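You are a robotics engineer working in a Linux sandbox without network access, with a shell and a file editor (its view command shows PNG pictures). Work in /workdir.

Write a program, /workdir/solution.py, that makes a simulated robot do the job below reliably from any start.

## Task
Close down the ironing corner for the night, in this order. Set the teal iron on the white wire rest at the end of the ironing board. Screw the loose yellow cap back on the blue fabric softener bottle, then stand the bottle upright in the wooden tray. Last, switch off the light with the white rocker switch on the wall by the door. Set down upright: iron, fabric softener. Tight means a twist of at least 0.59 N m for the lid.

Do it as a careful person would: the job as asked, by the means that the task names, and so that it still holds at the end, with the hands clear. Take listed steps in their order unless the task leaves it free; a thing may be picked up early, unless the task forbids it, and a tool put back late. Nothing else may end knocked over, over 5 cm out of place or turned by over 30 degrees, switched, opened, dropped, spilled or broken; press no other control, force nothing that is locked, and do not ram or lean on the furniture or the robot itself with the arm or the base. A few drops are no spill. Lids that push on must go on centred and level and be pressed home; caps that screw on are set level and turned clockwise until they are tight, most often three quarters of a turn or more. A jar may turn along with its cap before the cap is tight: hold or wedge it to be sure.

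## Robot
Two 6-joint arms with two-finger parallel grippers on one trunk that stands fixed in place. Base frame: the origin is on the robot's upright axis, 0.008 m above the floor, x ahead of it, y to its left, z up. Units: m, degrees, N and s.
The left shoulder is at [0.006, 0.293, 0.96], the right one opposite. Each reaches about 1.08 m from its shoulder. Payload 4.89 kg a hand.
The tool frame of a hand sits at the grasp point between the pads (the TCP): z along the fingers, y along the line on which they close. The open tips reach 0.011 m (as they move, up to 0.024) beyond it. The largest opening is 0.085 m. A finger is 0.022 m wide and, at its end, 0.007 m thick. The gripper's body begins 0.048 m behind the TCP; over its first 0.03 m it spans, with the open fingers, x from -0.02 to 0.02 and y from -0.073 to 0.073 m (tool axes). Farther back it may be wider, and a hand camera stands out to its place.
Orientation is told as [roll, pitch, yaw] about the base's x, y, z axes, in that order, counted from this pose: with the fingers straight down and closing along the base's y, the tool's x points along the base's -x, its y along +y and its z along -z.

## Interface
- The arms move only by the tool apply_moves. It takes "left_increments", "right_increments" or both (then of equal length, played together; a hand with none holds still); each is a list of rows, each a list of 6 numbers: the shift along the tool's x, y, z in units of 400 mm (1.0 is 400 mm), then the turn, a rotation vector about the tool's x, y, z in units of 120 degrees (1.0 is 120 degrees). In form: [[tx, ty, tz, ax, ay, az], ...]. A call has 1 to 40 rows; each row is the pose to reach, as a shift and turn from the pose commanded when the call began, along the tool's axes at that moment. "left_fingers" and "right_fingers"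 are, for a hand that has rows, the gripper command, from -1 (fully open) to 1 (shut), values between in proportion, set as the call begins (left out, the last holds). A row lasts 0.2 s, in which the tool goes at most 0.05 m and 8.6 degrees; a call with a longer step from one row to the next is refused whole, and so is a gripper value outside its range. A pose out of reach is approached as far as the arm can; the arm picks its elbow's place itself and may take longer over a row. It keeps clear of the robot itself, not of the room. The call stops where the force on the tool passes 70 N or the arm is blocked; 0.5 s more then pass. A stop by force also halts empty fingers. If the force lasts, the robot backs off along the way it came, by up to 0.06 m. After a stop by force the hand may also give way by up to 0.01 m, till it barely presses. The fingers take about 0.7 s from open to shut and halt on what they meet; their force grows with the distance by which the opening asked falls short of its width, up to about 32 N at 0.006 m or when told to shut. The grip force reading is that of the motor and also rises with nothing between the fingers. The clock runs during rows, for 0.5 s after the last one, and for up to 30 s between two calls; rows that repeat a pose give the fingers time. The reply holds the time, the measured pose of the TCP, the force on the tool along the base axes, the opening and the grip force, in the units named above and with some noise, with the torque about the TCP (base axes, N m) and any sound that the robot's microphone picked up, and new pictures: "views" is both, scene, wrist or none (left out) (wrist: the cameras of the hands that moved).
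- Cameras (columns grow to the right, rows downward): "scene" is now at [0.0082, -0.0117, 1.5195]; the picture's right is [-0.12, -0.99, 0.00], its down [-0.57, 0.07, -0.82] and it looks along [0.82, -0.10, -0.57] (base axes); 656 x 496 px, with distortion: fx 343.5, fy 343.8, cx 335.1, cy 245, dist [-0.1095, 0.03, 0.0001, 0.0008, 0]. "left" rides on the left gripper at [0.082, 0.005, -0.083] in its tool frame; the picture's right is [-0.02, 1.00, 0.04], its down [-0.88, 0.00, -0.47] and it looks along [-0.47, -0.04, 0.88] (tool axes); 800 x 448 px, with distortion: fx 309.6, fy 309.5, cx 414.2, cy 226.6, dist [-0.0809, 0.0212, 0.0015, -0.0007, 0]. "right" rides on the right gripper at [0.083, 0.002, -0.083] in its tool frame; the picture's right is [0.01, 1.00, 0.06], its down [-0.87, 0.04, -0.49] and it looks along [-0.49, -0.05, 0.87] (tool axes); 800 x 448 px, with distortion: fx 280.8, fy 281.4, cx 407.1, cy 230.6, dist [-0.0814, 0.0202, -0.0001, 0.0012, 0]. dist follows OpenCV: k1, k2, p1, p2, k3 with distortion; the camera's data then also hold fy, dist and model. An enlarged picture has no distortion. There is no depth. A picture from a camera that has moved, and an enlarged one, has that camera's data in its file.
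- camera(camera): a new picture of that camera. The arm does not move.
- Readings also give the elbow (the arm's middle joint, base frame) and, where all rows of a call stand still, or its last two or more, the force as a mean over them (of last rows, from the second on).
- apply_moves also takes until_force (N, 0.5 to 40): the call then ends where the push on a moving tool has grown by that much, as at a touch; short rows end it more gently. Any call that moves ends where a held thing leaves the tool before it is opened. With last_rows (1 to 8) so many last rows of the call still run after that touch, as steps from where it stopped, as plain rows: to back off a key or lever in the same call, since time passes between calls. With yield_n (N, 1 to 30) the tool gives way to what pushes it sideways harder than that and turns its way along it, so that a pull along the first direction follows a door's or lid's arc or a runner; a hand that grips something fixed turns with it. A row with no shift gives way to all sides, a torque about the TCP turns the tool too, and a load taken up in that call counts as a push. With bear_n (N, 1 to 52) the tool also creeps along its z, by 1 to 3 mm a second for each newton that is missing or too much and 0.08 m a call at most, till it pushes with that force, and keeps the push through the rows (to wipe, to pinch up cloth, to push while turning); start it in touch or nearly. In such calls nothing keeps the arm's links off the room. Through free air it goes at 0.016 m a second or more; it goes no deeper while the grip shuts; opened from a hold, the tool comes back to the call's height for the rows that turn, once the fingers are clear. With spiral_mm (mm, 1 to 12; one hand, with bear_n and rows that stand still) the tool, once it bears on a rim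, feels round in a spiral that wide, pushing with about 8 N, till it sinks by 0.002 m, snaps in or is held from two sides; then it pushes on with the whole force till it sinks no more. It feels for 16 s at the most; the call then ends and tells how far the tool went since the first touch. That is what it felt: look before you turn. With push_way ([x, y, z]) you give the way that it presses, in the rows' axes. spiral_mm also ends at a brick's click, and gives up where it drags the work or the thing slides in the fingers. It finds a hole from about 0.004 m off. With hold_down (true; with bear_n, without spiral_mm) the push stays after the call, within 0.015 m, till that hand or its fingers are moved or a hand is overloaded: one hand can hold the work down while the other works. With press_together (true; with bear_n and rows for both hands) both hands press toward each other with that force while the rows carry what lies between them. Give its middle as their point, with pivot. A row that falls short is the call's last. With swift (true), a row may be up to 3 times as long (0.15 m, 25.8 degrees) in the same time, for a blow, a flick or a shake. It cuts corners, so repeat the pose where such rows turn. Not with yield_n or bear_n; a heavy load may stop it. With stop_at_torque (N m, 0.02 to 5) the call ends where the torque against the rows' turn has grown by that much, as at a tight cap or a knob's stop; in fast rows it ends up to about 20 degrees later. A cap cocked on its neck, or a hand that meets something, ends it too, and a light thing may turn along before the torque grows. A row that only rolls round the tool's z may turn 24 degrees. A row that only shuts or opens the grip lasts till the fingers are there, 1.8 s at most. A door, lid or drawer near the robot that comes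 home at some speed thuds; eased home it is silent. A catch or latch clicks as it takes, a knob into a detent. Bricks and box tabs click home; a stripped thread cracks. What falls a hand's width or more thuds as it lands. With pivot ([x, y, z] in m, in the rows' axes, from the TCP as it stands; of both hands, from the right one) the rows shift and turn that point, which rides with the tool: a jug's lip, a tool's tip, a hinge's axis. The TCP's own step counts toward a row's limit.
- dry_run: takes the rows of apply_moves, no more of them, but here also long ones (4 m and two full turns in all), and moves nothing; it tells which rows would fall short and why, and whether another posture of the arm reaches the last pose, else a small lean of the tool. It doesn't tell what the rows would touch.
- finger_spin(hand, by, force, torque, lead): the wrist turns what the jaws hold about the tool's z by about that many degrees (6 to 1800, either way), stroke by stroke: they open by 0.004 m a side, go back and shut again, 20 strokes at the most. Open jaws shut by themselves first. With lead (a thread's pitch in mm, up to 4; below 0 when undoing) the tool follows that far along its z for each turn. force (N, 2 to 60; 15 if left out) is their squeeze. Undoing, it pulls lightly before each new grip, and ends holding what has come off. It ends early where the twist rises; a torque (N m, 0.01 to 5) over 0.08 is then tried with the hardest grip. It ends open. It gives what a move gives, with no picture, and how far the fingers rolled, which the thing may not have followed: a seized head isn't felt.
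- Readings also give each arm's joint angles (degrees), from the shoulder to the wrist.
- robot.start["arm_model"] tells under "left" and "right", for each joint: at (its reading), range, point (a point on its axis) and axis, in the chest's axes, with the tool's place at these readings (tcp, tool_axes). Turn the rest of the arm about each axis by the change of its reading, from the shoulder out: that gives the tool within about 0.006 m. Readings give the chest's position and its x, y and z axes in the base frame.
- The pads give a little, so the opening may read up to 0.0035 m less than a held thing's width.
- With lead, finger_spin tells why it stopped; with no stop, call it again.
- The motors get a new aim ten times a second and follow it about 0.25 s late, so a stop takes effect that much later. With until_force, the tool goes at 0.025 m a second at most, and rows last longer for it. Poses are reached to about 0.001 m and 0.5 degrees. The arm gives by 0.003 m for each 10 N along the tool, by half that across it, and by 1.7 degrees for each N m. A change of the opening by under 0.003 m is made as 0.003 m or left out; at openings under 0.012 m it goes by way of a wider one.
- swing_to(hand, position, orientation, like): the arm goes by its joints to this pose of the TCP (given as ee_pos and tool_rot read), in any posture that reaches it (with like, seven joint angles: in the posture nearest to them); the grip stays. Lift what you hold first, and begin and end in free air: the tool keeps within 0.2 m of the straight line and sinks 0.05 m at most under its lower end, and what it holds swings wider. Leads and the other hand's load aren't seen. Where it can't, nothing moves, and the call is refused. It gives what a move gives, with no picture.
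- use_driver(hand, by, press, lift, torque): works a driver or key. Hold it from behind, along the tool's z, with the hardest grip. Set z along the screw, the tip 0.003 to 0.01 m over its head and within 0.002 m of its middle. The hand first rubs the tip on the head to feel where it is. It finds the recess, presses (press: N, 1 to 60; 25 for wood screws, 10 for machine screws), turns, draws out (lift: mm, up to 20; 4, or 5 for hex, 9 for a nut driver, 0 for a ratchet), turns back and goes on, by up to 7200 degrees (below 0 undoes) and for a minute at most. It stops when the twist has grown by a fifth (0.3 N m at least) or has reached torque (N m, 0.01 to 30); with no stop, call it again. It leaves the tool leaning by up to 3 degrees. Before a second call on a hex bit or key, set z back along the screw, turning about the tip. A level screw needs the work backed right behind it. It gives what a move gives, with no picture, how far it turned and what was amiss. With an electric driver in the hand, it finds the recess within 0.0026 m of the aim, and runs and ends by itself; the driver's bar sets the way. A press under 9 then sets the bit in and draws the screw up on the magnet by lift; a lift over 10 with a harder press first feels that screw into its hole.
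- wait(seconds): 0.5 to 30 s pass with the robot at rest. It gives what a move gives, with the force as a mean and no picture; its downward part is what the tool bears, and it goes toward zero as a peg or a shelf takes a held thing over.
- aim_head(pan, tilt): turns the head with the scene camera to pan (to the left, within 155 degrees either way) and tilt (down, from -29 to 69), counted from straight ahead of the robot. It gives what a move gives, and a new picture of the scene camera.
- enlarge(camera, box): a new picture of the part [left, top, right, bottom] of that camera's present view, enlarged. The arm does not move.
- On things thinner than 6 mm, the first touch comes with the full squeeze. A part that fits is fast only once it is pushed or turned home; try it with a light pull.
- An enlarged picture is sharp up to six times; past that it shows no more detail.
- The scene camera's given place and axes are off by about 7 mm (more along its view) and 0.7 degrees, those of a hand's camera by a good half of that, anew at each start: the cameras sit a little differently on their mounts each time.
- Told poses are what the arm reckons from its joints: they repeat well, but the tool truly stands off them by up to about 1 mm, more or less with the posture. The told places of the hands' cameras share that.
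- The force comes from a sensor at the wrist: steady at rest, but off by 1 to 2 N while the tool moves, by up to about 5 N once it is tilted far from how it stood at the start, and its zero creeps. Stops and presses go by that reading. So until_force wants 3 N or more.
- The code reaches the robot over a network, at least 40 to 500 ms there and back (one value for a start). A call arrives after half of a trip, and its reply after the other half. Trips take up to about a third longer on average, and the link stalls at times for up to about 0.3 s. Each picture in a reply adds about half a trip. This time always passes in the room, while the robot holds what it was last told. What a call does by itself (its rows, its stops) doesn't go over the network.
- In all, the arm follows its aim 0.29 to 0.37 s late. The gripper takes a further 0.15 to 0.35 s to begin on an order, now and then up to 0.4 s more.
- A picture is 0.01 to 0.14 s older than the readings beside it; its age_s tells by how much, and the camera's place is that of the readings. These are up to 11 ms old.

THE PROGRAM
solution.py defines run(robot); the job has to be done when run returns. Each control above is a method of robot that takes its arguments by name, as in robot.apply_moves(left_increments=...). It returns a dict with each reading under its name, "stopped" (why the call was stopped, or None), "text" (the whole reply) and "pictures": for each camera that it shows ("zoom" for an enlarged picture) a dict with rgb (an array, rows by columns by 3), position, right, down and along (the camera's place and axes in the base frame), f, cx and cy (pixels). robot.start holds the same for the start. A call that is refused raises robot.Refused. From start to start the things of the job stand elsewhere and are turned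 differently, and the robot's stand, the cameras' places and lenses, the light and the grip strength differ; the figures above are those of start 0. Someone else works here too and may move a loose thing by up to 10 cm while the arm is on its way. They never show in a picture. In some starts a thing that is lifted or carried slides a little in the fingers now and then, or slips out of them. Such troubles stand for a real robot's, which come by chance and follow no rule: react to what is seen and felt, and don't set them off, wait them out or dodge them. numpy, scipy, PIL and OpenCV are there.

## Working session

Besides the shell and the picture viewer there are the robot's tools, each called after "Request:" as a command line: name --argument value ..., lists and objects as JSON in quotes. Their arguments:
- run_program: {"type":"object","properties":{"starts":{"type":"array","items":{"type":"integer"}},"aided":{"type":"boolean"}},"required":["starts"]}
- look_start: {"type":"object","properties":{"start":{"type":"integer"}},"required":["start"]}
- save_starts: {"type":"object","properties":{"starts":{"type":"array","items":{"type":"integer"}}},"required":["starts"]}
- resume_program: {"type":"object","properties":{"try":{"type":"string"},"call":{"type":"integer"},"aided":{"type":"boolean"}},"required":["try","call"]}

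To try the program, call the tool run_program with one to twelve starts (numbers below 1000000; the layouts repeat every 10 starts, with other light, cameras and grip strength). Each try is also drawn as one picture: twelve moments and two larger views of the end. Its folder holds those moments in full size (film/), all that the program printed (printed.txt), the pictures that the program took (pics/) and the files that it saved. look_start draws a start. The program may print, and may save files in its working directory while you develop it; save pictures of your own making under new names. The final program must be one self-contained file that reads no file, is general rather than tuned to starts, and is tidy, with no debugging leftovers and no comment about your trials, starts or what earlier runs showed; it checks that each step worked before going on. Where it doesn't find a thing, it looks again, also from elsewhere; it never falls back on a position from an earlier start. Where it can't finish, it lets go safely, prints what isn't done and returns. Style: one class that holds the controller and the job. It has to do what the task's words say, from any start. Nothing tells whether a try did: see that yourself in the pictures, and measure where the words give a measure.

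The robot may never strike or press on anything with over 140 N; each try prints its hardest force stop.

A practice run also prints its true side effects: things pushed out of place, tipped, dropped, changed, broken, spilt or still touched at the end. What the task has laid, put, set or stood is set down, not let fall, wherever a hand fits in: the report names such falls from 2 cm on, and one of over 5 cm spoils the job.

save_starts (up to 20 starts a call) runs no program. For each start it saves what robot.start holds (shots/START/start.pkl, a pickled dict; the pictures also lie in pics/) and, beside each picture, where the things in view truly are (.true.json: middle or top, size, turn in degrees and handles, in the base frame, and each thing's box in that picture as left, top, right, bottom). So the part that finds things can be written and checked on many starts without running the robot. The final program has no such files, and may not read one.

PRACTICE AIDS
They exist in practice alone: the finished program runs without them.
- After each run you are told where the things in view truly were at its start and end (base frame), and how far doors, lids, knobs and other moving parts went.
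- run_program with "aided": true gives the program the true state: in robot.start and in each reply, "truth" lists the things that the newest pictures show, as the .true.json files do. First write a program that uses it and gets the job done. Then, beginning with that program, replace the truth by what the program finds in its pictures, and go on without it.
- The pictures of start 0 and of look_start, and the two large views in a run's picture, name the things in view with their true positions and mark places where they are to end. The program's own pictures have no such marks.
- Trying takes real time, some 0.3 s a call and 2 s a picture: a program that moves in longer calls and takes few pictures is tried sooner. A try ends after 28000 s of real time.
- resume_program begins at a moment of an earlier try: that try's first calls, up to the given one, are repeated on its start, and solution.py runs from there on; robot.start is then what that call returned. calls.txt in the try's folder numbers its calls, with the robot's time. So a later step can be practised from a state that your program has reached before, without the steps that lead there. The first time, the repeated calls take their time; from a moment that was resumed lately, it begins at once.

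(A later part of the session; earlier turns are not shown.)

```bash
cd /workdir && sed -n 1,420p solution.py
```

```text
"""Closes down the ironing corner: iron on its rest, cap on the bottle, bottle in the tray, light off.

The things are found by fitting their shapes to their colours in several pictures, the wire rest and the switch
by their pattern of light and dark. Moves are planned with a model of both arms; contact is found by touch.
"""
import collections
import itertools

import cv2
import numpy as np
from numpy.linalg import inv, norm
from scipy import ndimage
from scipy.optimize import least_squares, minimize
from scipy.spatial.distance import cdist
from scipy.spatial.transform import Rotation

UP = np.array([0.0, 0.0, 1.0])
CIRCLE = np.array([[np.cos(angle), np.sin(angle), 0] for angle in np.arange(32) * np.pi / 16])
BLOCKED = 100.0

# How far each camera may sit off its told pose (m, degrees).
MOUNT_SPREAD = {"left": (0.003, 0.4), "right": (0.003, 0.4), "scene": (0.005, 0.7)}

# The right arm's build; the left arm is its mirror image.
HANDS = ("left", "right")
ARM_ROOT = np.array([0.06, -0.42, 0.96])
UPPER_ARM, FOREARM, ARM_OFFSET, WRIST_LINK, HAND_LENGTH = 0.425, 0.392, 0.134, 0.1, 0.242
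JOINT_RANGE = np.array([[-100, -40, 14, -55, 22, -168], [110, 100, 150, 260, 141, 168]])
FULL_OPENING = 0.0853


# ---------------------------------------------------------------- poses (4 x 4 matrices)

def pose(position=(0, 0, 0), heading=0.0, lean=0.0, nod=0.0):
    """Pose (or stack of poses) at a position, turned about its own z, x and y in turn (degrees)."""
    angles = np.stack(np.broadcast_arrays(heading, lean, nod, np.asarray(position)[..., 0])[:3], axis=-1)
    matrix = np.tile(np.eye(4), angles.shape[:-1] + (1, 1))
    matrix[..., :3, :3] = Rotation.from_euler("ZXY", angles, degrees=True).as_matrix()
    matrix[..., :3, 3] = position
    return matrix


def twist(vector):
    """Pose from a shift and a rotation vector (radians)."""
    matrix = pose(vector[:3])
    matrix[:3, :3] = cv2.Rodrigues(np.array(vector[3:6], float))[0]
    return matrix


def hand_pose(position, heading=0.0, pitch=90.0, lean=0.0):
    """Tool pose with the fingers pitch degrees below the level, toward the heading.

    The camera is on the side away from the heading; lean tilts the hand sideways.
    """
    return pose(position, heading, lean, pitch + 90)


def shifted(poses, shift):
    moved = np.array(poses)
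    moved[..., :3, 3] += shift
    return moved


def apply(poses, points):
    """Points of a frame (or of a stack of frames), seen from outside it."""
    turned = np.asarray(points, float) @ np.swapaxes(poses[..., :3, :3], -1, -2)
    return turned + (poses[..., None, :3, 3] if np.ndim(points) > 1 else poses[..., :3, 3])


def dot(first, second):
    return np.sum(first * second, axis=-1)


def unit(vectors):
    return vectors / np.maximum(norm(vectors, axis=-1, keepdims=True), 1e-12)


def yaw_of(matrix):
    return np.degrees(np.arctan2(matrix[1, 0], matrix[0, 0]))


def tilt_of(matrix):
    return np.degrees(np.arccos(np.clip(matrix[2, 2], -1, 1)))


def gap(first, second):
    """Distance (m) and angle (degrees) between two poses."""
    cosine = (np.sum(first[:3, :3] * second[:3, :3]) - 1) / 2
    return norm(first[:3, 3] - second[:3, 3]), np.degrees(np.arccos(np.clip(cosine, -1, 1)))


def backed(tools, distance):
    """Tool poses drawn back along the fingers."""
    return tools @ pose(-distance * UP)


def softened(misses, scale):
    """Misses whose squares grow only slowly beyond the scale, so that strays don't count."""
    return np.sign(misses) * scale * np.sqrt(np.log1p((misses / scale) ** 2))


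def box_distance(points, low, high):
    """Signed distance from a box that is square to the axes."""
    outside = np.maximum(np.subtract(low, points), np.subtract(points, high))
    outside = np.ascontiguousarray(np.moveaxis(outside, -1, 0))
    return norm(np.maximum(outside, 0), axis=0) + np.minimum(outside.max(axis=0), 0)


def inset(points, frame, low, high):
    """How far points lie inside a box of a level frame, seen from above."""
    return -box_distance(apply(inv(frame), points)[..., :2], low[:2], high[:2])


def body_distance(points, body):
    """Roughly the signed distance from the convex hull of a body's points."""
    ways = np.mgrid[-2:3, -2:3, -1:2].reshape(3, -1).T
    normals = unit(ways[ways.any(axis=1)] / np.sqrt(np.ptp(body, axis=0))).astype(np.float32)
    reach = (body @ normals.T).max(axis=0).astype(np.float32)
    distance = box_distance(points, body.min(axis=0), body.max(axis=0))
    near = distance < 0.12
    distance[near] = np.maximum(distance[near], (points[near].astype(np.float32) @ normals.T - reach).max(axis=1))
    return distance


def tightness(clearance):
    """Cost of passing an obstacle with this much room."""
    return 10 * np.maximum(1 - clearance / 0.05, 0) ** 3 + BLOCKED * (clearance < 0.002)


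def combinations(*choices):
    """One array for each choice, together running through all of their combinations."""
    return np.array(list(itertools.product(*choices)), float).T


def pose_grid(xs, ys, headings):
    x, y, heading = combinations(xs, ys, headings)
    return pose(np.column_stack([x, y, 0 * x]), heading)


# ---------------------------------------------------------------- the arms

def arm_posture(hand, tools):
    """For a stack of tool poses: the joint angles (degrees) and the corners of the arm's centre line."""
    mirror = np.array([1, -1 if hand == "left" else 1, 1])
    across, along, tcp = (tools[:, :3, column] * mirror for column in (0, 2, 3))
    wrist = tcp - HAND_LENGTH * along - ARM_ROOT
    swing = np.arctan2(wrist[:, 1], wrist[:, 0]) - np.arcsin(np.minimum(ARM_OFFSET / norm(wrist[:, :2], axis=1), 1))
    ahead = np.column_stack([np.cos(swing), np.sin(swing), 0 * swing])
    side = np.cross(UP, ahead)
    link = unit(np.cross(along, side))
    end = wrist - WRIST_LINK * link - ARM_OFFSET * side
    bend = np.arccos(np.clip((dot(end, end) - UPPER_ARM ** 2 - FOREARM ** 2) / (2 * UPPER_ARM * FOREARM), -1, 1))
    lift = np.arctan2(dot(end, ahead), end[:, 2]) - np.arctan2(np.sin(bend), UPPER_ARM / FOREARM + np.cos(bend))
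    elbow = UPPER_ARM * (np.sin(lift)[:, None] * ahead + np.cos(lift)[:, None] * UP)
    joints = [swing, lift, bend, lift + bend + np.arctan2(link[:, 2], dot(link, ahead)),
              np.arccos(np.clip(dot(along, side), -1, 1)),
              np.arctan2(dot(np.cross(across, link), along), -dot(across, link))]
    corners = [0 * side, ARM_OFFSET * side, elbow + ARM_OFFSET * side, elbow, end, end + ARM_OFFSET * side, wrist]
    return np.degrees(np.column_stack(joints)), (np.stack(corners, axis=1) + ARM_ROOT) * mirror


def wrist_roll(hand, tools):
    return arm_posture(hand, tools.reshape(-1, 4, 4))[0][:, 5].reshape(tools.shape[:-2])


def partner(hand):
    return HANDS[hand == "left"]


def link_balls(corners):
    """Centres and radii of balls that wrap an arm's joints and its two long links."""
    links = [corners[:, first] * (1 - share) + corners[:, first + 1] * share
             for first in (1, 3) for share in (0.2, 0.4, 0.6, 0.8)]
    return np.concatenate([corners, np.stack(links, axis=1)], axis=1), np.repeat([0.075, 0.062, 0.05], [4, 3, 8])


def hand_balls(opening):
    """Centres (tool frame) and radii of balls that wrap the fingers, the gripper and its camera."""
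    half, tip = opening / 2, 0.024 - 0.013 * (opening / FULL_OPENING) ** 2
    finger = np.array([[0, half + 0.003, tip - 0.01, 0.01], [0, half + 0.006, tip - 0.028, 0.012],
                       [0, half + 0.012, tip - 0.045, 0.016], [0, 0.03 + 0.55 * half, -0.06, 0.021]])
    body = [[-0.045, 0, -0.095, 0.028], [0.09, 0, -0.1, 0.035],
            [0, 0, -0.09, 0.042], [0, 0, -0.135, 0.042], [0, 0, -0.18, 0.045]]
    balls = np.concatenate([finger, finger * [1, -1, 1, 1], body])
    return balls[:, :3], balls[:, 3]


def leg(hand, start, end, step):
    """Tool poses along a straight move that starts and ends softly and turns within the wrist's range."""
    ends = np.array([start, end])
    angles = Rotation.from_matrix(ends[:, :3, :3]).as_euler("ZXY", degrees=True)
    swing = arm_posture(hand, ends)[0][:, 0] * (-1 if hand == "left" else 1)
    middle = np.column_stack([swing, [0, 0], [180, 180]])
    values = np.column_stack([ends[:, :3, 3], (angles - middle + 180) % 360 + middle - 180])
    change = values[1] - values[0]
    count = int(max(norm(change[:3]) / step, np.hypot(abs(change[3]) + abs(change[5]), change[4]) / 5.5)) + 2
    shares = np.arange(1, count + 1)[:, None] / count
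    values = values[0] + change * shares ** 2 * (3 - 2 * shares)
    return pose(values[:, :3], *values[:, 3:].T)


# ---------------------------------------------------------------- pictures

def colour_masks(rgb):
    """Which pixels have each thing's colour, once the picture's cast is taken out."""
    rgb = cv2.GaussianBlur(rgb.astype(np.float32), (0, 0), 0.7)
    coarse = rgb[::4, ::4].reshape(-1, 3) + 1
    pale = coarse[coarse.min(axis=1) >= np.percentile(coarse.min(axis=1), 75)]
    hue, strength, value = cv2.split(cv2.cvtColor(rgb / np.median(pale, axis=0), cv2.COLOR_RGB2HSV))
    chroma = strength * value
    yellow = (hue > 33) & (hue < 66) & (strength > 0.5) & (chroma + strength + np.minimum(hue - 41, 7) / 25 > 1.35)
    return {
        "iron": (hue > 160) & (hue < 204) & (strength > 0.17) & (chroma > 0.1),
        "bottle": (hue >= 204) & (hue < 245) & (strength > 0.45) & (chroma > 0.12),
        "cap": yellow,
        "tray": (hue > 24) & (hue < 50) & (strength > 0.36) & (chroma > 0.22) & ~yellow,
        "dark": (value < 0.3) & (chroma < 0.1),
    }


def make_view(camera, picture):
    """A picture with its lens and its camera's pose (right, down, along)."""
    told = pose(picture["position"])
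    axes = np.column_stack([picture["right"], picture["down"], picture["along"]])
    told[:3, :3] = Rotation.from_matrix(axes).as_matrix()
    rgb = np.ascontiguousarray(picture["rgb"], np.uint8)
    k1, k2, p1, p2, k3 = map(float, picture.get("dist", np.zeros(5)))
    squares = np.linspace(0, 4.5, 46)
    widest = squares[np.argmax(np.sqrt(squares) * np.polyval([k3, k2, k1, 1], squares))]
    return {
        "camera": camera,
        "rgb": rgb,
        "grey": np.log(cv2.cvtColor(rgb, cv2.COLOR_RGB2GRAY).astype(np.float32) + 10),
        "masks": colour_masks(rgb),
        "focal": np.array([picture["f"], picture.get("fy", picture["f"])], float),
        "centre": np.array([picture["cx"], picture["cy"]]) - 0.5,
        "lens": (k1, k2, k3, p1, p2, float(widest)),
        "told": told,
        "pose": told,
    }


def project(view, points):
    """Pixels and depths of points; points beside or behind the camera fall far outside."""
    local = (points - view["pose"][:3, 3]) @ view["pose"][:3, :3]
    depth = np.maximum(local[..., 2], 1e-3)
    x, y = local[..., 0] / depth, local[..., 1] / depth
    k1, k2, k3, p1, p2, widest = view["lens"]
    excess = np.sqrt(np.maximum((x * x + y * y) / widest, 1))
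    x, y = x / excess, y / excess
    square = x * x + y * y
    radial = 1 + square * (k1 + square * (k2 + square * k3))
    bent = np.stack([x * radial + 2 * p1 * x * y + p2 * (square + 2 * x * x),
                     y * radial + 2 * p2 * x * y + p1 * (square + 2 * y * y)], axis=-1)
    return bent * excess[..., None] * view["focal"] + view["centre"], depth


def sight_lines(view, pixels):
    """Unit directions of pixels in the camera's own axes."""
    flat = (np.reshape(pixels, (-1, 1, 2)) - view["centre"]) / view["focal"]
    dist = np.take(view["lens"], [0, 1, 3, 4, 2])
    flat = cv2.undistortPointsIter(flat, np.eye(3), dist, None, None, (cv2.TERM_CRITERIA_COUNT, 20, 0))
    return unit(np.column_stack([flat[:, 0], np.ones(len(flat))]))


def in_frame(view, pixels, border=2):
    rows, columns = view["rgb"].shape[:2]
    return np.all((pixels >= border) & (pixels < [columns - 1 - border, rows - 1 - border]), axis=-1)


def brightness(view, points):
    """Log brightness at points of any array shape, and which of them the view covers."""
    pixels = project(view, points)[0]
    return ndimage.map_coordinates(view["grey"], pixels.T[::-1], order=1, mode="nearest").T, in_frame(view, pixels)


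def match_features(views):
    """Features that two views both show: the two views' numbers and the two lines of sight."""
    sift = cv2.SIFT_create(1200, contrastThreshold=0.012)
    found = []
    for number, view in enumerate(views):
        keys, looks = sift.detectAndCompute(cv2.cvtColor(view["rgb"], cv2.COLOR_RGB2GRAY), None)
        if len(keys) > 10:
            lines = sight_lines(view, np.array([key.pt for key in keys]) - 0.25)
            found.append((number, lines, np.sqrt(looks / np.maximum(looks.sum(1, keepdims=True), 1))))
    numbers, lines = [], []
    for (one, lines1, looks1), (other, lines2, looks2) in itertools.combinations(found, 2):
        first, second = views[one]["told"], views[other]["told"]
        base = unit(second[:3, 3] - first[:3, 3])
        rays1, rays2 = lines1 @ first[:3, :3].T, lines2 @ second[:3, :3].T
        alike = looks1 @ looks2.T
        alike[np.abs(unit(np.cross(base, rays1)) @ rays2.T) > 0.06] = 0
        alike[(rays1 @ base)[:, None] < rays2 @ base] = 0
        best = alike.argmax(axis=1)
        runner_up, winner = np.partition(alike, -2, axis=1)[:, -2:].T
        sure = (alike.argmax(axis=0)[best] == np.arange(len(best))) & (1 - winner < 0.5 * (1 - runner_up))
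        if sure.sum() >= 8 and gap(first, second)[0] > 0.08:
            numbers += [(one, other)] * sure.sum()
            lines += zip(lines1[sure], lines2[best[sure]])
    return np.reshape(numbers, (-1, 2)).astype(int), np.reshape(lines, (-1, 2, 3))


def calibrate(views):
    """Corrections of the cameras' mounts that make the lines of sight of shared features meet."""
    numbers, lines = match_features(views)
    focal = np.array([min(view["focal"][0], 600) for view in views])[numbers[:, ::-1]]
    spread = np.array([[shift, shift, 2.5 * shift] + [np.radians(turn)] * 3 for shift, turn in MOUNT_SPREAD.values()])

    def mounts(values):
        return dict(zip(MOUNT_SPREAD, map(twist, values.reshape(-1, 6) * spread)))

    def misses(values, scale):
        mount = mounts(values)
        cameras = np.array([view["told"] @ mount[view["camera"]] for view in views])[numbers]
        rays = np.einsum("nkij,nkj->nki", cameras[..., :3, :3], lines)
        planes = np.cross(np.diff(cameras[..., :3, 3], axis=1), rays)
        noise = 0.4 * norm(norm(planes, axis=2) / focal, axis=1)
        return np.r_[values, softened(np.sum(planes[:, 0] * rays[:, 1], axis=1) / noise, scale)]

    values = np.zeros(spread.size)
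    for scale in (15, 4, 1):
        values = least_squares(misses, values, args=(scale,), max_nfev=12, ftol=1e-5).x
    return mounts(values)


# ---------------------------------------------------------------- the loose things

def loft(*sections):
    """Points (m) of level rings, each given by height, half length, half width (mm) and squareness."""
    return np.concatenate([CIRCLE / norm(CIRCLE, power, axis=1)[:, None] * [length, width, 0] + UP * height
                           for height, length, width, power in sections]) / 1000


def mirrored(*corners):
    """Points (m) of a shape from the corners (mm) of its one side."""
    return np.concatenate([corners, np.multiply(corners, [1, -1, 1])]) / 1000


# Each thing stands on its own x-y plane; x is its long way, on the iron from nose to heel.
COLOURED = {
    "iron": mirrored((-137, 2, 10), (-106, 14, 6), (-32, 33, 4), (14, 43, 4), (79, 51, 4), (134, 54, 7),
                     (140, 53, 42), (136, 27, 68), (40, 30, 75), (-100, 5, 66), (-42, 13, 148), (-31, 13, 148)),
    "bottle": loft((5, 53.5, 30, 2.8), (48, 54.7, 31, 2.8), (87, 50, 30, 2.6), (127, 54, 31, 2.6),
                   (167.5, 55, 31, 2.5), (193.5, 39, 27, 2.2), (237.5, 21, 21, 2)),
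    "cap": loft((0, 24, 24, 2), (34, 24, 24, 2), (36, 22, 22, 2)),
    "tray": loft((0, 121, 79, 40), (27, 121, 79, 40)),
}
SOLE_AND_HANDLE = mirrored((-140, 3, 0), (20, 50, 0), (140, 58, 0), (45, 15, 144), (125, 15, 135))
SOLID = dict(COLOURED, iron=np.concatenate([COLOURED["iron"], SOLE_AND_HANDLE]),
             bottle=np.concatenate([COLOURED["bottle"], loft((0, 50, 27, 2.8), (266, 25, 25, 2))])[::2])
# The height and the radius of a ball that lies well inside each thing's colour.
CORE = {"iron": (0.04, 0.025), "bottle": (0.16, 0.028), "cap": (0.018, 0.017), "tray": (0.014, 0.04)}
SEEN, WELL_SEEN = 0.7, 0.82


def lying(thing):
    return 45 < tilt_of(thing["pose"]) < 135


def beyond_hull(points, cloud):
    """How far points lie outside the convex hull of a flat cloud (negative inside)."""
    corners = cloud[cv2.convexHull(cloud.astype(np.float32), returnPoints=False)[:, 0]]
    normals = unit(np.roll(corners, -1, axis=0) - corners) @ [[0, -1], [1, 0]]
    return (points @ normals.T - np.sum(corners * normals, axis=1)).max(axis=1)


def covered(view, points, margin=0.0):
    """Mask of the pixels that the points' convex hull covers, grown by a margin (m)."""
    grown = points[:, None] + margin * np.concatenate([np.eye(3), -np.eye(3)])
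    pixels = np.clip(project(view, grown.reshape(-1, 3))[0], -3000, 3000)
    mask = np.zeros(view["rgb"].shape[:2], np.uint8)
    return cv2.fillConvexPoly(mask, cv2.convexHull(pixels.round().astype(np.int32)), 1) > 0


def hiding(view, name):
    """Mask of the robot's dark parts and of the other things, which may stand before this one."""
    others = np.any([mask for key, mask in view["masks"].items() if key != name], axis=0)
    return cv2.dilate(cv2.erode(others.astype(np.uint8), None, iterations=2), None, iterations=5) > 0


def patch(view, name, points, margin):
    """The thing's colour near the points: its convex hull and the free pixels of its outline."""
    mask = view["masks"][name] & covered(view, points, margin)
    mask = cv2.morphologyEx(mask.astype(np.uint8), cv2.MORPH_OPEN, None)
    if mask.sum() < 40 or project(view, points.mean(axis=0))[1] < 0.05:
        return None
    edge = np.concatenate(cv2.findContours(mask, cv2.RETR_EXTERNAL, cv2.CHAIN_APPROX_NONE)[0])[:, 0]
    hull, hidden = cv2.fillConvexPoly(mask, cv2.convexHull(edge), 1) > 0, hiding(view, name)
    edge = edge[beyond_hull(edge, edge) > -1.3]
    edge = np.concatenate([edge[::len(edge) // 60 + 1], edge[(edge @ CIRCLE[:, :2].T).argmax(axis=0)]])
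    edge = edge[in_frame(view, edge) & ~hidden[edge[:, 1], edge[:, 0]]]
    return {"view": view, "hull": hull, "hidden": hidden, "edge": edge} if len(edge) > 15 else None


def patches(views, name, things, margin):
    points = np.concatenate([apply(thing["pose"], COLOURED[name] * thing["size"]) for thing in things])
    return [found for view in views for found in [patch(view, name, points, margin)] if found]


def agreement(seen, name, thing):
    """How well the patches and the thing's shape cover each other, and how much of it shows (each 0 to 1)."""
    points, overlaps, shares = apply(thing["pose"], COLOURED[name] * thing["size"]), [0.0], [0.1]
    for found in seen:
        shape, hull = covered(found["view"], points), found["hull"]
        overlaps.append((shape & hull).sum() / (shape & ~found["hidden"] | hull).sum())
        shares.append(hull.sum() / max(hull.sum(), shape.sum()))
    return np.average(overlaps, weights=np.square(shares)), max(shares)


def likely_spots(views, name, spots):
    """The few spots, best first, over which the views show a thick patch of the thing's colour."""
    height, radius = CORE[name]
    votes = np.zeros(len(spots))
    for view in views:
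        pixels, depth = project(view, spots + UP * height)
        shown = in_frame(view, pixels)
        columns, rows = pixels[shown].round().astype(int).T
        inside = cv2.distanceTransform(view["masks"][name].astype(np.uint8), cv2.DIST_L2, 3)[rows, columns]
        against = (inside == 0) & ~hiding(view, name)[rows, columns]
        votes[shown] += np.minimum(inside * depth[shown] / view["focal"][0] / radius, 1) - 0.3 * against
```

```bash
cd /workdir && sed -n 420,850p solution.py
```

```text
        votes[shown] += np.minimum(inside * depth[shown] / view["focal"][0] / radius, 1) - 0.3 * against
    for _ in range(3):
        if votes.max() > 0.5:
            near = norm(spots - spots[votes.argmax()], axis=1) < 0.8 * np.ptp(COLOURED[name][:, 0])
            yield spots[near & (votes > 0.8 * votes.max())].mean(axis=0)
            votes[near] = 0


def fit_outline(seen, name, start, scale, shift=0.005, rise=0.0, tilt=0.0, turn=0.05, grow=0.0, stretch=0.0):
    """The pose and size that bring the thing's shape onto the patches' outlines.

    The last arguments tell how far each of them may differ from the start's.
    """
    spread = [shift, shift, rise, tilt, tilt, turn, grow, stretch, stretch]
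    if name == "cap" and not lying(start):
        spread[5] = 0
    steps = np.diag(spread)[np.flatnonzero(spread)]
    origin = start["pose"][:3, 3]

    def state(values):
        change = values @ steps
        return {"pose": shifted(twist(change) @ shifted(start["pose"], -origin), origin),
                "size": start["size"] * (1 + change[6] + np.r_[change[7:], 0])}

    def misses(values):
        thing, result = state(values), [values]
        points = apply(thing["pose"], COLOURED[name] * thing["size"])
        for found in seen:
            pixels, depth = project(found["view"], points)
            pixel = depth.mean() / found["view"]["focal"][0]
            noise = np.hypot(0.002 if found["view"]["camera"] == "scene" else 0.001, 0.7 * pixel)
            result.append(0.3 * softened((beyond_hull(found["edge"], pixels) + 0.7) * pixel / noise, scale))
        return np.concatenate(result)

    return state(least_squares(misses, np.zeros(len(steps)), max_nfev=20, ftol=1e-4).x)


def rated(views, name, thing):
    match, share = agreement(patches(views, name, [thing], CORE[name][1]), name, thing)
    return dict(thing, match=match, share=share)


def best_match(things):
    return max(things, key=lambda thing: thing["match"], default={"match": 0.0})


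def match_thing(views, name, starts, **spread):
    """The best fit from these starts, rated by how well the views bear it out."""
    seen = patches(views, name, starts, 1.5 * CORE[name][1])
    fits = [fit_outline(seen, name, start, 8, **dict(spread, grow=0, stretch=0)) for start in starts]
    thing = max(fits, key=lambda fit: agreement(seen, name, fit))
    for margin, scale in ((0.015, 3), (0.006, 1.5)):
        seen = patches(views, name, [thing], margin)
        thing = fit_outline(seen, name, dict(thing, size=starts[0]["size"]), scale, **spread)
    return rated(views, name, thing)


def find_thing(views, name, spots, size, **spread):
    """The best fit of the thing standing over one of the spots."""
    turns = {"iron": range(0, 360, 45), "cap": [0]}.get(name, range(0, 180, 45))
    fits = []
    for spot in likely_spots(views, name, spots):
        if best_match(fits)["match"] < WELL_SEEN:
            starts = [{"pose": pose(spot, turn), "size": size} for turn in turns]
            fits.append(match_thing(views, name, starts, shift=0.05, turn=1.0, **spread))
    return best_match(fits)


# ---------------------------------------------------------------- the wire rest and the switch

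def stroke(start, end, light, dark):
    """Pairs of a light and a dark point along a line, each so far to its left (all in mm)."""
    way = np.subtract(end, start)
    line, left = np.linspace(start, end, int(norm(way) / 4) + 1), unit(np.array([-way[1], way[0]]))
    return np.stack([line + light * left, line + dark * left], axis=1) @ np.eye(2, 3) / 1000


def panel(half_width, half_height):
    corners = np.multiply([(1, 1), (-1, 1), (-1, -1), (1, -1), (1, 1)], (half_width, half_height))
    return np.concatenate([stroke(start, end, step, -step)
                           for start, end in zip(corners, corners[1:]) for step in (1, 2.5, 5)])


WIRES = ([((-61, -120), (-61, 120))] + [((-55, y), (55, y)) for y in (-100, -33, 33, 100)]
         + [((-35, 143 * side), (55, 150 * side)) for side in (-1, 1)])
REST_PATTERN = np.concatenate([stroke(start, end, 0, side) for start, end in WIRES for side in (-8, -4, 4, 8)])
ROCKER_FACE = 0.008
SWITCH_PATTERN = np.concatenate([panel(35, 57)] + 2 * [panel(8, 14) + ROCKER_FACE * UP])


def search_pattern(views, pattern, planes, half_size, turns):
    """The pose, in one of the planes and at one of the turns, that best shows the strokes of both directions."""
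    step, best = 0.003, (-np.inf, None)
    grid = np.mgrid[-half_size[0]:half_size[0]:step, -half_size[1]:half_size[1]:step, 0:1].T[0].astype(np.float32)
    middle = int(norm(pattern, axis=-1).max() / step) + 2
    direction = np.ptp(pattern, axis=1).argmax(axis=1)[:, None]
    for plane in planes:
        relief = np.zeros(grid.shape[:2], np.float32)
        for view in views:
            grey, shown = brightness(view, apply(plane, grid))
            relief += np.tanh((grey - cv2.GaussianBlur(grey, (0, 0), 2)) / 0.03) * shown
        for turn in turns:
            kernels = np.zeros((2, 2 * middle + 1, 2 * middle + 1), np.float32)
            cells = np.round(apply(pose(heading=turn), pattern) / step).astype(int) + middle
            np.add.at(kernels, (direction, cells[..., 1], cells[..., 0]), [1, -1])
            lengthwise, crosswise = (np.maximum(cv2.filter2D(relief, -1, kernel), 0) for kernel in kernels)
            _, score, _, (column, row) = cv2.minMaxLoc(lengthwise * crosswise)
            if score > best[0]:
                best = score, plane @ pose(grid[row, column], turn)
    return best[1]


def fit_pattern(views, pattern, start, turn=0.0):
    """The pattern's exact pose near the start, or None unless it is clearly seen from two places."""
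    def placed(values):
        return shifted(start @ pose(heading=turn * values[3]), 0.004 * values[:3])

    def contrast(view, values, soft):
        grey, shown = brightness(view, apply(placed(values), pattern))
        return np.mean(np.tanh((grey[:, 0] - grey[:, 1]) / soft) * shown[:, 0])

    values = minimize(lambda values: -sum(contrast(view, values, 0.2) for view in views), np.zeros(4),
                      method="Nelder-Mead", options={"initial_simplex": np.eye(5, 4), "xatol": 0.03, "maxfev": 200}).x
    eyes = [view["pose"][:3, 3] for view in views if contrast(view, values, 0.05) > 0.45]
    return placed(values) if eyes and norm(np.ptp(eyes, axis=0)) > 0.08 else None


# ---------------------------------------------------------------- the job

# Hand poses as position, heading and pitch; the last of each hand is where it waits.
LOOKOUTS = {
    "left": [((0.42, 0.25, 1.30), -70, 85), ((0.48, 0.14, 1.29), 60, 80), ((0.48, 0.26, 1.30), 135, 95),
             ((0.50, 0.28, 1.29), -10, 55), ((0.33, 0.32, 1.45), 0, 90)],
    "right": [((0.36, -0.16, 1.31), 45, 80), ((0.36, -0.10, 1.31), 150, 90), ((0.42, -0.04, 1.30), 55, 55),
              ((0.35, -0.13, 1.34), -50, 85), ((0.32, -0.22, 1.46), -10, 75)],
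}
PARKED = {hand: hand_pose(*places[-1]) for hand, places in LOOKOUTS.items()}
WORKSPACE = np.mgrid[0.2:1.2:0.02, -0.7:0.8:0.02, 0.75:1.02:0.02].reshape(3, -1).T

# The board's frame lies over the middle of the rest, level with the board's top, with x along the board.
BOARD_BOXES = [((0.06, -0.19, -0.04), (1.2, 0.19, 0)), ((-0.065, -0.155, -0.03), (0.06, 0.155, -0.019))]
BOARD_SPOTS = np.mgrid[-0.06:1.2:0.01, -0.2:0.21:0.01, 0:1].reshape(3, -1).T
# The wall, the door and its knob in the switch's frame, which has y down and z out of the wall.
WALL_BOXES = [((-3, -3, -1), (3, 3, 0.003)), ((-3, -3, -1), (-0.1, 3, 0.025)), ((-3, 0.2, -1), (-0.22, 0.36, 0.08))]
REST_DROP, WIRE_DROP, TRAY_FLOOR = 0.019, 0.021, 0.006
NECK_TOP, CAP_SEAT, CAP_GRIP = 0.263, 0.231, 0.026

IRON_SEATS = pose((-0.008, 0, -REST_DROP), np.array([-90, 90]))
CAP_GRASPS = hand_pose(CAP_GRIP * UP, np.arange(0, 360, 15))
GRIP_WIDTH = {"iron": 0.029, "bottle": 0.046, "cap": 0.049, "body": 0.064}
LEAST_WEIGHT = {"iron": 8.0, "bottle": 6.0}
# Heights over the board for a load and for an empty hand, each with its cost.
CARRY_HEIGHTS = {0.02: 0, 0.047: 0.4, 0.07: 5, 0.19: 7, 0.29: 8}
TRAVEL_HEIGHTS = {0.36: 0, 0.44: 0.4, 0.28: 0.8, 0: 1.2}
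STAND_OFF, RETREAT = 0.1, 0.065


class IroningCorner:
    """Controls the robot and closes down the ironing corner."""

    def __init__(self, robot):
        self.robot = robot
        self.state = robot.start
        self.aim = {hand: self.measured(hand) for hand in HANDS}
        self.held = {hand: None for hand in HANDS}
        self.mounts = {camera: np.eye(4) for camera in MOUNT_SPREAD}
        self.boxes = [(np.eye(4), (-0.08, -0.1, 0), (0.1, 0.1, 1.62))]
        self.walls = [(np.eye(4), (-1, -2, 0), (-0.35, 2, 3))]
        self.things = {}
        self.snags = {hand: [] for hand in HANDS}
        self.board = self.switch = self.head_view = None
        self.surveys = 0
        self.cap_handled = self.cap_tight = self.light_off = False
        self.survey_views = [self.view_of(camera, picture) for camera, picture in robot.start["pictures"].items()]

    # ------------------------------------------------------------ moving

    def call(self, control, **arguments):
        reply = getattr(self.robot, control)(**arguments)
        if "left_ee_pos" in reply:
            self.state = reply
        return reply

    def measured(self, hand):
        turn = Rotation.from_euler("xyz", self.state[hand + "_tool_rot"], degrees=True)
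        return twist(np.r_[self.state[hand + "_ee_pos"], turn.as_rotvec()]) @ pose(nod=180)

    def width(self, hand):
        return self.state[hand + "_grip_width"]

    def settle(self, hand):
        """Lets the arm come to rest and takes the commanded pose anew from the readings."""
        self.call("wait", seconds=0.5)
        self.aim[hand] = self.measured(hand)

    def play(self, hand, tools, **options):
        """Goes through the tool poses; tells whether the robot stopped early."""
        for part in np.array_split(tools, (len(tools) + 21) // 22):
            steps = inv(self.aim[hand]) @ part
            turns = Rotation.from_matrix(steps[:, :3, :3]).as_rotvec(degrees=True)
            rows = np.column_stack([steps[:, :3, 3] / 0.4, turns / 120]).round(6).tolist()
            stopped = self.call("apply_moves", **{hand + "_increments": rows}, **options)["stopped"]
            self.aim[hand] = part[-1]
            distance, angle = gap(part[-1], self.measured(hand))
            short = "bear_n" not in options and (distance > 0.012 or angle > 6)
            if stopped or short or "bear_n" in options:
                self.settle(hand)
            self.check_hold(hand)
            if stopped:
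                return True
            if short:
                self.snags[hand].append(part[-1])
                raise RuntimeError(f"the {hand} arm fell short")
        return False

    def move(self, hand, *corners):
        """Moves through free air. A heavy load stops at a jolt; if it still hangs, it goes on, but only once."""
        held = self.held[hand]
        guard = {"until_force": 5} if held and held["hangs"] else {}
        if guard:
            self.call("wait", seconds=0.5)
            self.check_hold(hand)
        for corner in corners:
            while not np.allclose(corner, self.aim[hand], atol=3e-4):
                if self.play(hand, leg(hand, self.aim[hand], corner, 0.015 if held else 0.03), **guard):
                    if not guard:
                        self.snags[hand].append(self.aim[hand])
                        raise RuntimeError(f"the {hand} arm was stopped")
                    if held["jolted"]:
                        raise RuntimeError(f"the {held['name']} keeps sliding or touching")
                    held["jolted"] = True

    def feel(self, hand, goal, force):
        """Moves slowly toward the goal; tells whether it met something on the way."""
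        return self.play(hand, leg(hand, self.aim[hand], goal, 0.004), until_force=force)

    def dwell(self, hand, rows, **options):
        self.play(hand, np.array([self.aim[hand]] * rows), **options)

    def grip(self, hand, opening):
        self.dwell(hand, 2, **{hand + "_fingers": 1 - 2 * opening / FULL_OPENING})

    def load(self, hand):
        """The weight that hangs on a hand which holds something."""
        return self.held[hand]["tare"] - self.state[hand + "_ft_force"][2]

    def check_hold(self, hand):
        """Keeps track of what the hand holds, and makes sure that it is still there."""
        held = self.held[hand]
        if held:
            self.things[held["name"]]["pose"] = self.aim[hand] @ held["pose"]
            if self.width(hand) < 0.5 * held["width"]:
                self.held[hand] = None
                raise RuntimeError(f"the {held['name']} slipped out of the fingers")
            if held["hangs"] and self.load(hand) < LEAST_WEIGHT[held["name"]]:
                held["hangs"] = False
                raise RuntimeError(f"the {held['name']} no longer hangs in the fingers")

    # ------------------------------------------------------------ planning

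    def balls(self, hand, tools, opening):
        """Joint angles, and centres and radii of the balls that wrap the arm, for a stack of tool poses."""
        joints, corners = arm_posture(hand, tools)
        (links, link_radii), (fingers, finger_radii) = link_balls(corners), hand_balls(opening)
        return joints, np.concatenate([links, apply(tools, fingers)], axis=1), np.r_[link_radii, finger_radii]

    def body(self, name):
        return SOLID[name] * self.things[name]["size"]

    def outline(self, name):
        return apply(self.things[name]["pose"], self.body(name))

    def crowding(self, points, radii, ignore, boxes=(), placed=None):
        """For each thing and box, the cost of each set of balls being near it; placed supposes other poses."""
        poses = {name: thing["pose"] for name, thing in self.things.items()} | (placed or {})
        distances = [body_distance(apply(inv(poses[name]), points), self.body(name))
                     for name in poses if name not in ignore]
        distances += [box_distance(apply(inv(frame), points), low, high) for frame, low, high in boxes]
        return [tightness((distance - radii).min(axis=-1)) for distance in distances]

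    def troubles(self, hand, tools, ignore=None, other=None, placed=None):
        """What each tool pose costs, a row for the arm's posture and for each obstacle to the arm or its load."""
        held = self.held[hand]
        joints, centres, radii = self.balls(hand, tools, self.width(hand))
        spare = np.minimum(joints - JOINT_RANGE[0], JOINT_RANGE[1] - joints).min(axis=1)
        rows = [2 * np.maximum(1 - spare / 25, 0) ** 2 + BLOCKED * (spare < 0)]
        rows += [10.0 * (norm((tools - snag) * [1, 1, 1, 10], axis=(1, 2)) < 0.4) for snag in self.snags[hand]]
        rows += self.crowding(centres, radii, [held["name"] if held else ignore], self.boxes + self.walls, placed)
        if held:
            load = apply(tools @ held["pose"], self.body(held["name"]))
            rows += self.crowding(load, -0.004, [held["name"]], self.walls)
        other = self.aim[partner(hand)] if other is None else other
        _, others, other_radii = self.balls(partner(hand), other[None], FULL_OPENING)
        apart = (cdist(centres.reshape(-1, 3), others[0]) - other_radii).min(axis=1).reshape(len(tools), -1)
        return np.array(rows + [tightness((apart - radii).min(axis=1))])

    def cost(self, hand, tools, ignore=None, **supposed):
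        """How awkward and tight each tool pose is; BLOCKED or more where it can't be."""
        return self.troubles(hand, tools.reshape(-1, 4, 4), ignore, **supposed).sum(axis=0).reshape(tools.shape[:-2])

    def reach_cost(self, hand, tools, name, **supposed):
        """The cost of coming at the named thing along the fingers; an idle other hand counts as parked."""
        if not self.held[partner(hand)]:
            supposed.setdefault("other", PARKED[partner(hand)])
        stages = np.array([tools, backed(tools, STAND_OFF / 2), backed(tools, STAND_OFF), shifted(tools, 0.05 * UP)])
        return self.cost(hand, stages, name, **supposed).max(axis=0)

    def route(self, hand, goal):
        """Corners of the best way to a pose: an empty hand goes over the things, a load stays low."""
        start, held = self.aim[hand], self.held[hand]
        level = 0 if self.board is None else self.board[2, 3]
        if held:
            level += start[2, 3] - self.outline(held["name"])[:, 2].min()
        options = []
        for lift, effort in (CARRY_HEIGHTS if held else TRAVEL_HEIGHTS).items():
            first, last = (shifted(end, max(level + lift - end[2, 3], 0) * UP) for end in (start, goal))
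            across = leg(hand, first, last, 0.01)
            middle = across[(len(across) - 1) // 2]
            options.append((effort, [first, last, goal]))
            places = [first[:3, 3], last[:3, 3], *(middle[:3, 3] + 0.11 * CIRCLE[::4])]
            options += [(effort + 0.5, [first, shifted(turned, place - turned[:3, 3]), last, goal])
                        for turned in (middle, first, last) for place in places]
        ends = np.array([start, goal])
        at_ends = np.minimum(self.troubles(hand, ends), [np.inf, BLOCKED / 5])
        lowest, best = BLOCKED / 2, None
        for effort, corners in sorted(options, key=lambda option: option[0]):
            if effort < lowest:
                tools = np.concatenate([leg(hand, *pair, 0.02) for pair in zip([start] + corners, corners)])
                excused = (at_ends[:, None] * (cdist(tools[:, :3, 3], ends[:, :3, 3]) < 0.06)).max(axis=2)
                effort += np.maximum(self.troubles(hand, tools) - excused, 0).sum(axis=0).max()
                if effort < lowest:
                    lowest, best = effort, corners
        if best is None:
            self.snags[hand].append(goal)
            raise RuntimeError(f"the {hand} arm has no free way")
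        return best

    def travel(self, hand, goal):
        if not np.allclose(goal, self.aim[hand], atol=0.005):
            self.move(hand, *self.route(hand, goal))

    def grasps(self, name):
        """Tool poses, in the thing's frame, by which it can be carried, and how much each is disliked."""
        scale = self.things[name]["size"][2]
        if name == "iron":
            heading, pitch, lean = combinations((0, 180), (75, 90, 105, 120), (-24, -12, 0, 12, 24))
            handle = np.array([0.01, 0, 0.124]) * scale
            return hand_pose(handle, heading, pitch, lean), abs(pitch - 90) / 20 + abs(lean) / 8
        if name == "bottle":
            heading, pitch = combinations(range(0, 360, 15), (15, 33, 50, 70, 90))
            return hand_pose(0.248 * scale * UP, heading, pitch), abs(pitch - 70) / 100
        heading, pitch = combinations(range(0, 360, 45), range(25, 360, 30))
        return backed(hand_pose(0.018 * scale * UP, heading, pitch), 0.011), np.zeros(len(pitch))

    def holds(self):
        """Tool poses, in the bottle's frame, that hold its body across its flat sides."""
        heading, pitch = combinations((0, 180), (20, 30, 40))
        return pose(heading=heading) @ hand_pose(np.array([-0.018, 0, 0.145]) * self.things["bottle"]["size"], 0, pitch)

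    def goal_costs(self, name, hand, grasps, goals, dislikes):
        """For each goal and each grasp, the cost of putting the thing there."""
        crowded = sum(self.crowding(apply(goals, self.body(name)), -0.004, [name, "tray"], self.walls))
        places = goals[:, None] @ grasps
        rolled = (wrist_roll(hand, places) / 150) ** 2
        return (dislikes + crowded)[:, None] + rolled + self.reach_cost(hand, places, name)

    def plan_move(self, name, goals, dislikes):
        """The hand, the grasp and the goal with which the thing is best moved."""
        grasps, awkward = self.grasps(name)
        picks, places = self.things[name]["pose"] @ grasps, goals[:, None] @ grasps
        totals = [awkward + self.reach_cost(hand, picks, name) + self.goal_costs(name, hand, grasps, goals, dislikes)
                  + abs(wrist_roll(hand, places) - wrist_roll(hand, picks)) / 200 for hand in HANDS]
        hand, goal, grasp = np.unravel_index(np.argmin(totals), np.shape(totals))
        if np.min(totals) >= BLOCKED:
            raise RuntimeError(f"no hand can bring the {name} to its place")
        return HANDS[hand], grasps[grasp], goals[goal]

    def capping_costs(self, spots, dislikes=0.0):
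        """For each pose of the bottle and each hold of the right hand, the cost of capping it there."""
        scale = self.things["bottle"]["size"][2]
        holds = spots[:, None] @ self.holds()
        necks = apply(spots, (CAP_SEAT + CAP_GRIP) * scale * UP)
        leaving = self.cost("left", hand_pose(necks + RETREAT * UP), "bottle", other=PARKED["right"])
        rough = self.reach_cost("right", holds, "bottle") + (leaving + dislikes)[:, None]
        costs = np.full(rough.shape, np.inf)
        picks = shifted(CAP_GRASPS, self.things["cap"]["pose"][:3, 3])
        for spot, hold in zip(*np.unravel_index(np.argsort(rough, axis=None), rough.shape)):
            if rough[spot, hold] >= min(costs.min() + 0.5, BLOCKED):
                break
            supposed = {"other": holds[spot, hold], "placed": {"bottle": spots[spot]}}
            turning = self.cost("left", hand_pose(necks[spot], np.arange(-90, 61, 30)), "bottle", **supposed)
            picking = self.reach_cost("left", picks, "cap", **supposed)
            costs[spot, hold] = rough[spot, hold] + turning.max() + picking.min()
        return costs

    # ------------------------------------------------------------ looking

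    def view_of(self, camera, picture):
        """The picture as a view, with the mount corrected and the arms masked out."""
        view = make_view(camera, picture)
        view["pose"] = view["told"] @ self.mounts[camera]
        arms = np.zeros(view["grey"].shape, np.uint8)
        for hand in HANDS:
            _, centres, radii = self.balls(hand, self.measured(hand)[None], self.width(hand))
            for pixel, depth, radius in zip(*project(view, centres[0]), radii):
                if depth > 2 * radius > 0.08:
                    cv2.circle(arms, tuple(map(int, pixel)), int(1.25 * radius / depth * view["focal"][0]), 1, -1)
        for name, mask in view["masks"].items():
            mask[arms > 0] = name == "dark"
        if camera == "scene" and "dist" in picture:
            self.head_view = view
        return view

    def look(self, hand):
        self.call("wait", seconds=0.5)
        return self.view_of(hand, self.call("camera", camera=hand)["pictures"][hand])

    def turn_head(self, pan, tilt):
        return self.view_of("scene", self.call("aim_head", pan=float(pan), tilt=float(tilt))["pictures"]["scene"])

    def zoom(self, points):
        """An enlarged view of the points from the head."""
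        pixels = np.clip(project(self.head_view, points)[0], 20, np.array(self.head_view["grey"].shape[::-1]) - 20)
        box = np.r_[pixels.min(axis=0) - 20, pixels.max(axis=0) + 20].astype(int).tolist()
        return self.view_of("scene", self.call("enlarge", camera="scene", box=box)["pictures"]["zoom"])

    def overview(self):
        return self.zoom(np.concatenate([self.outline(name) for name in self.things]))

    def tray_room(self, points):
        """How far points lie inside the tray's outer rim, seen from above."""
```

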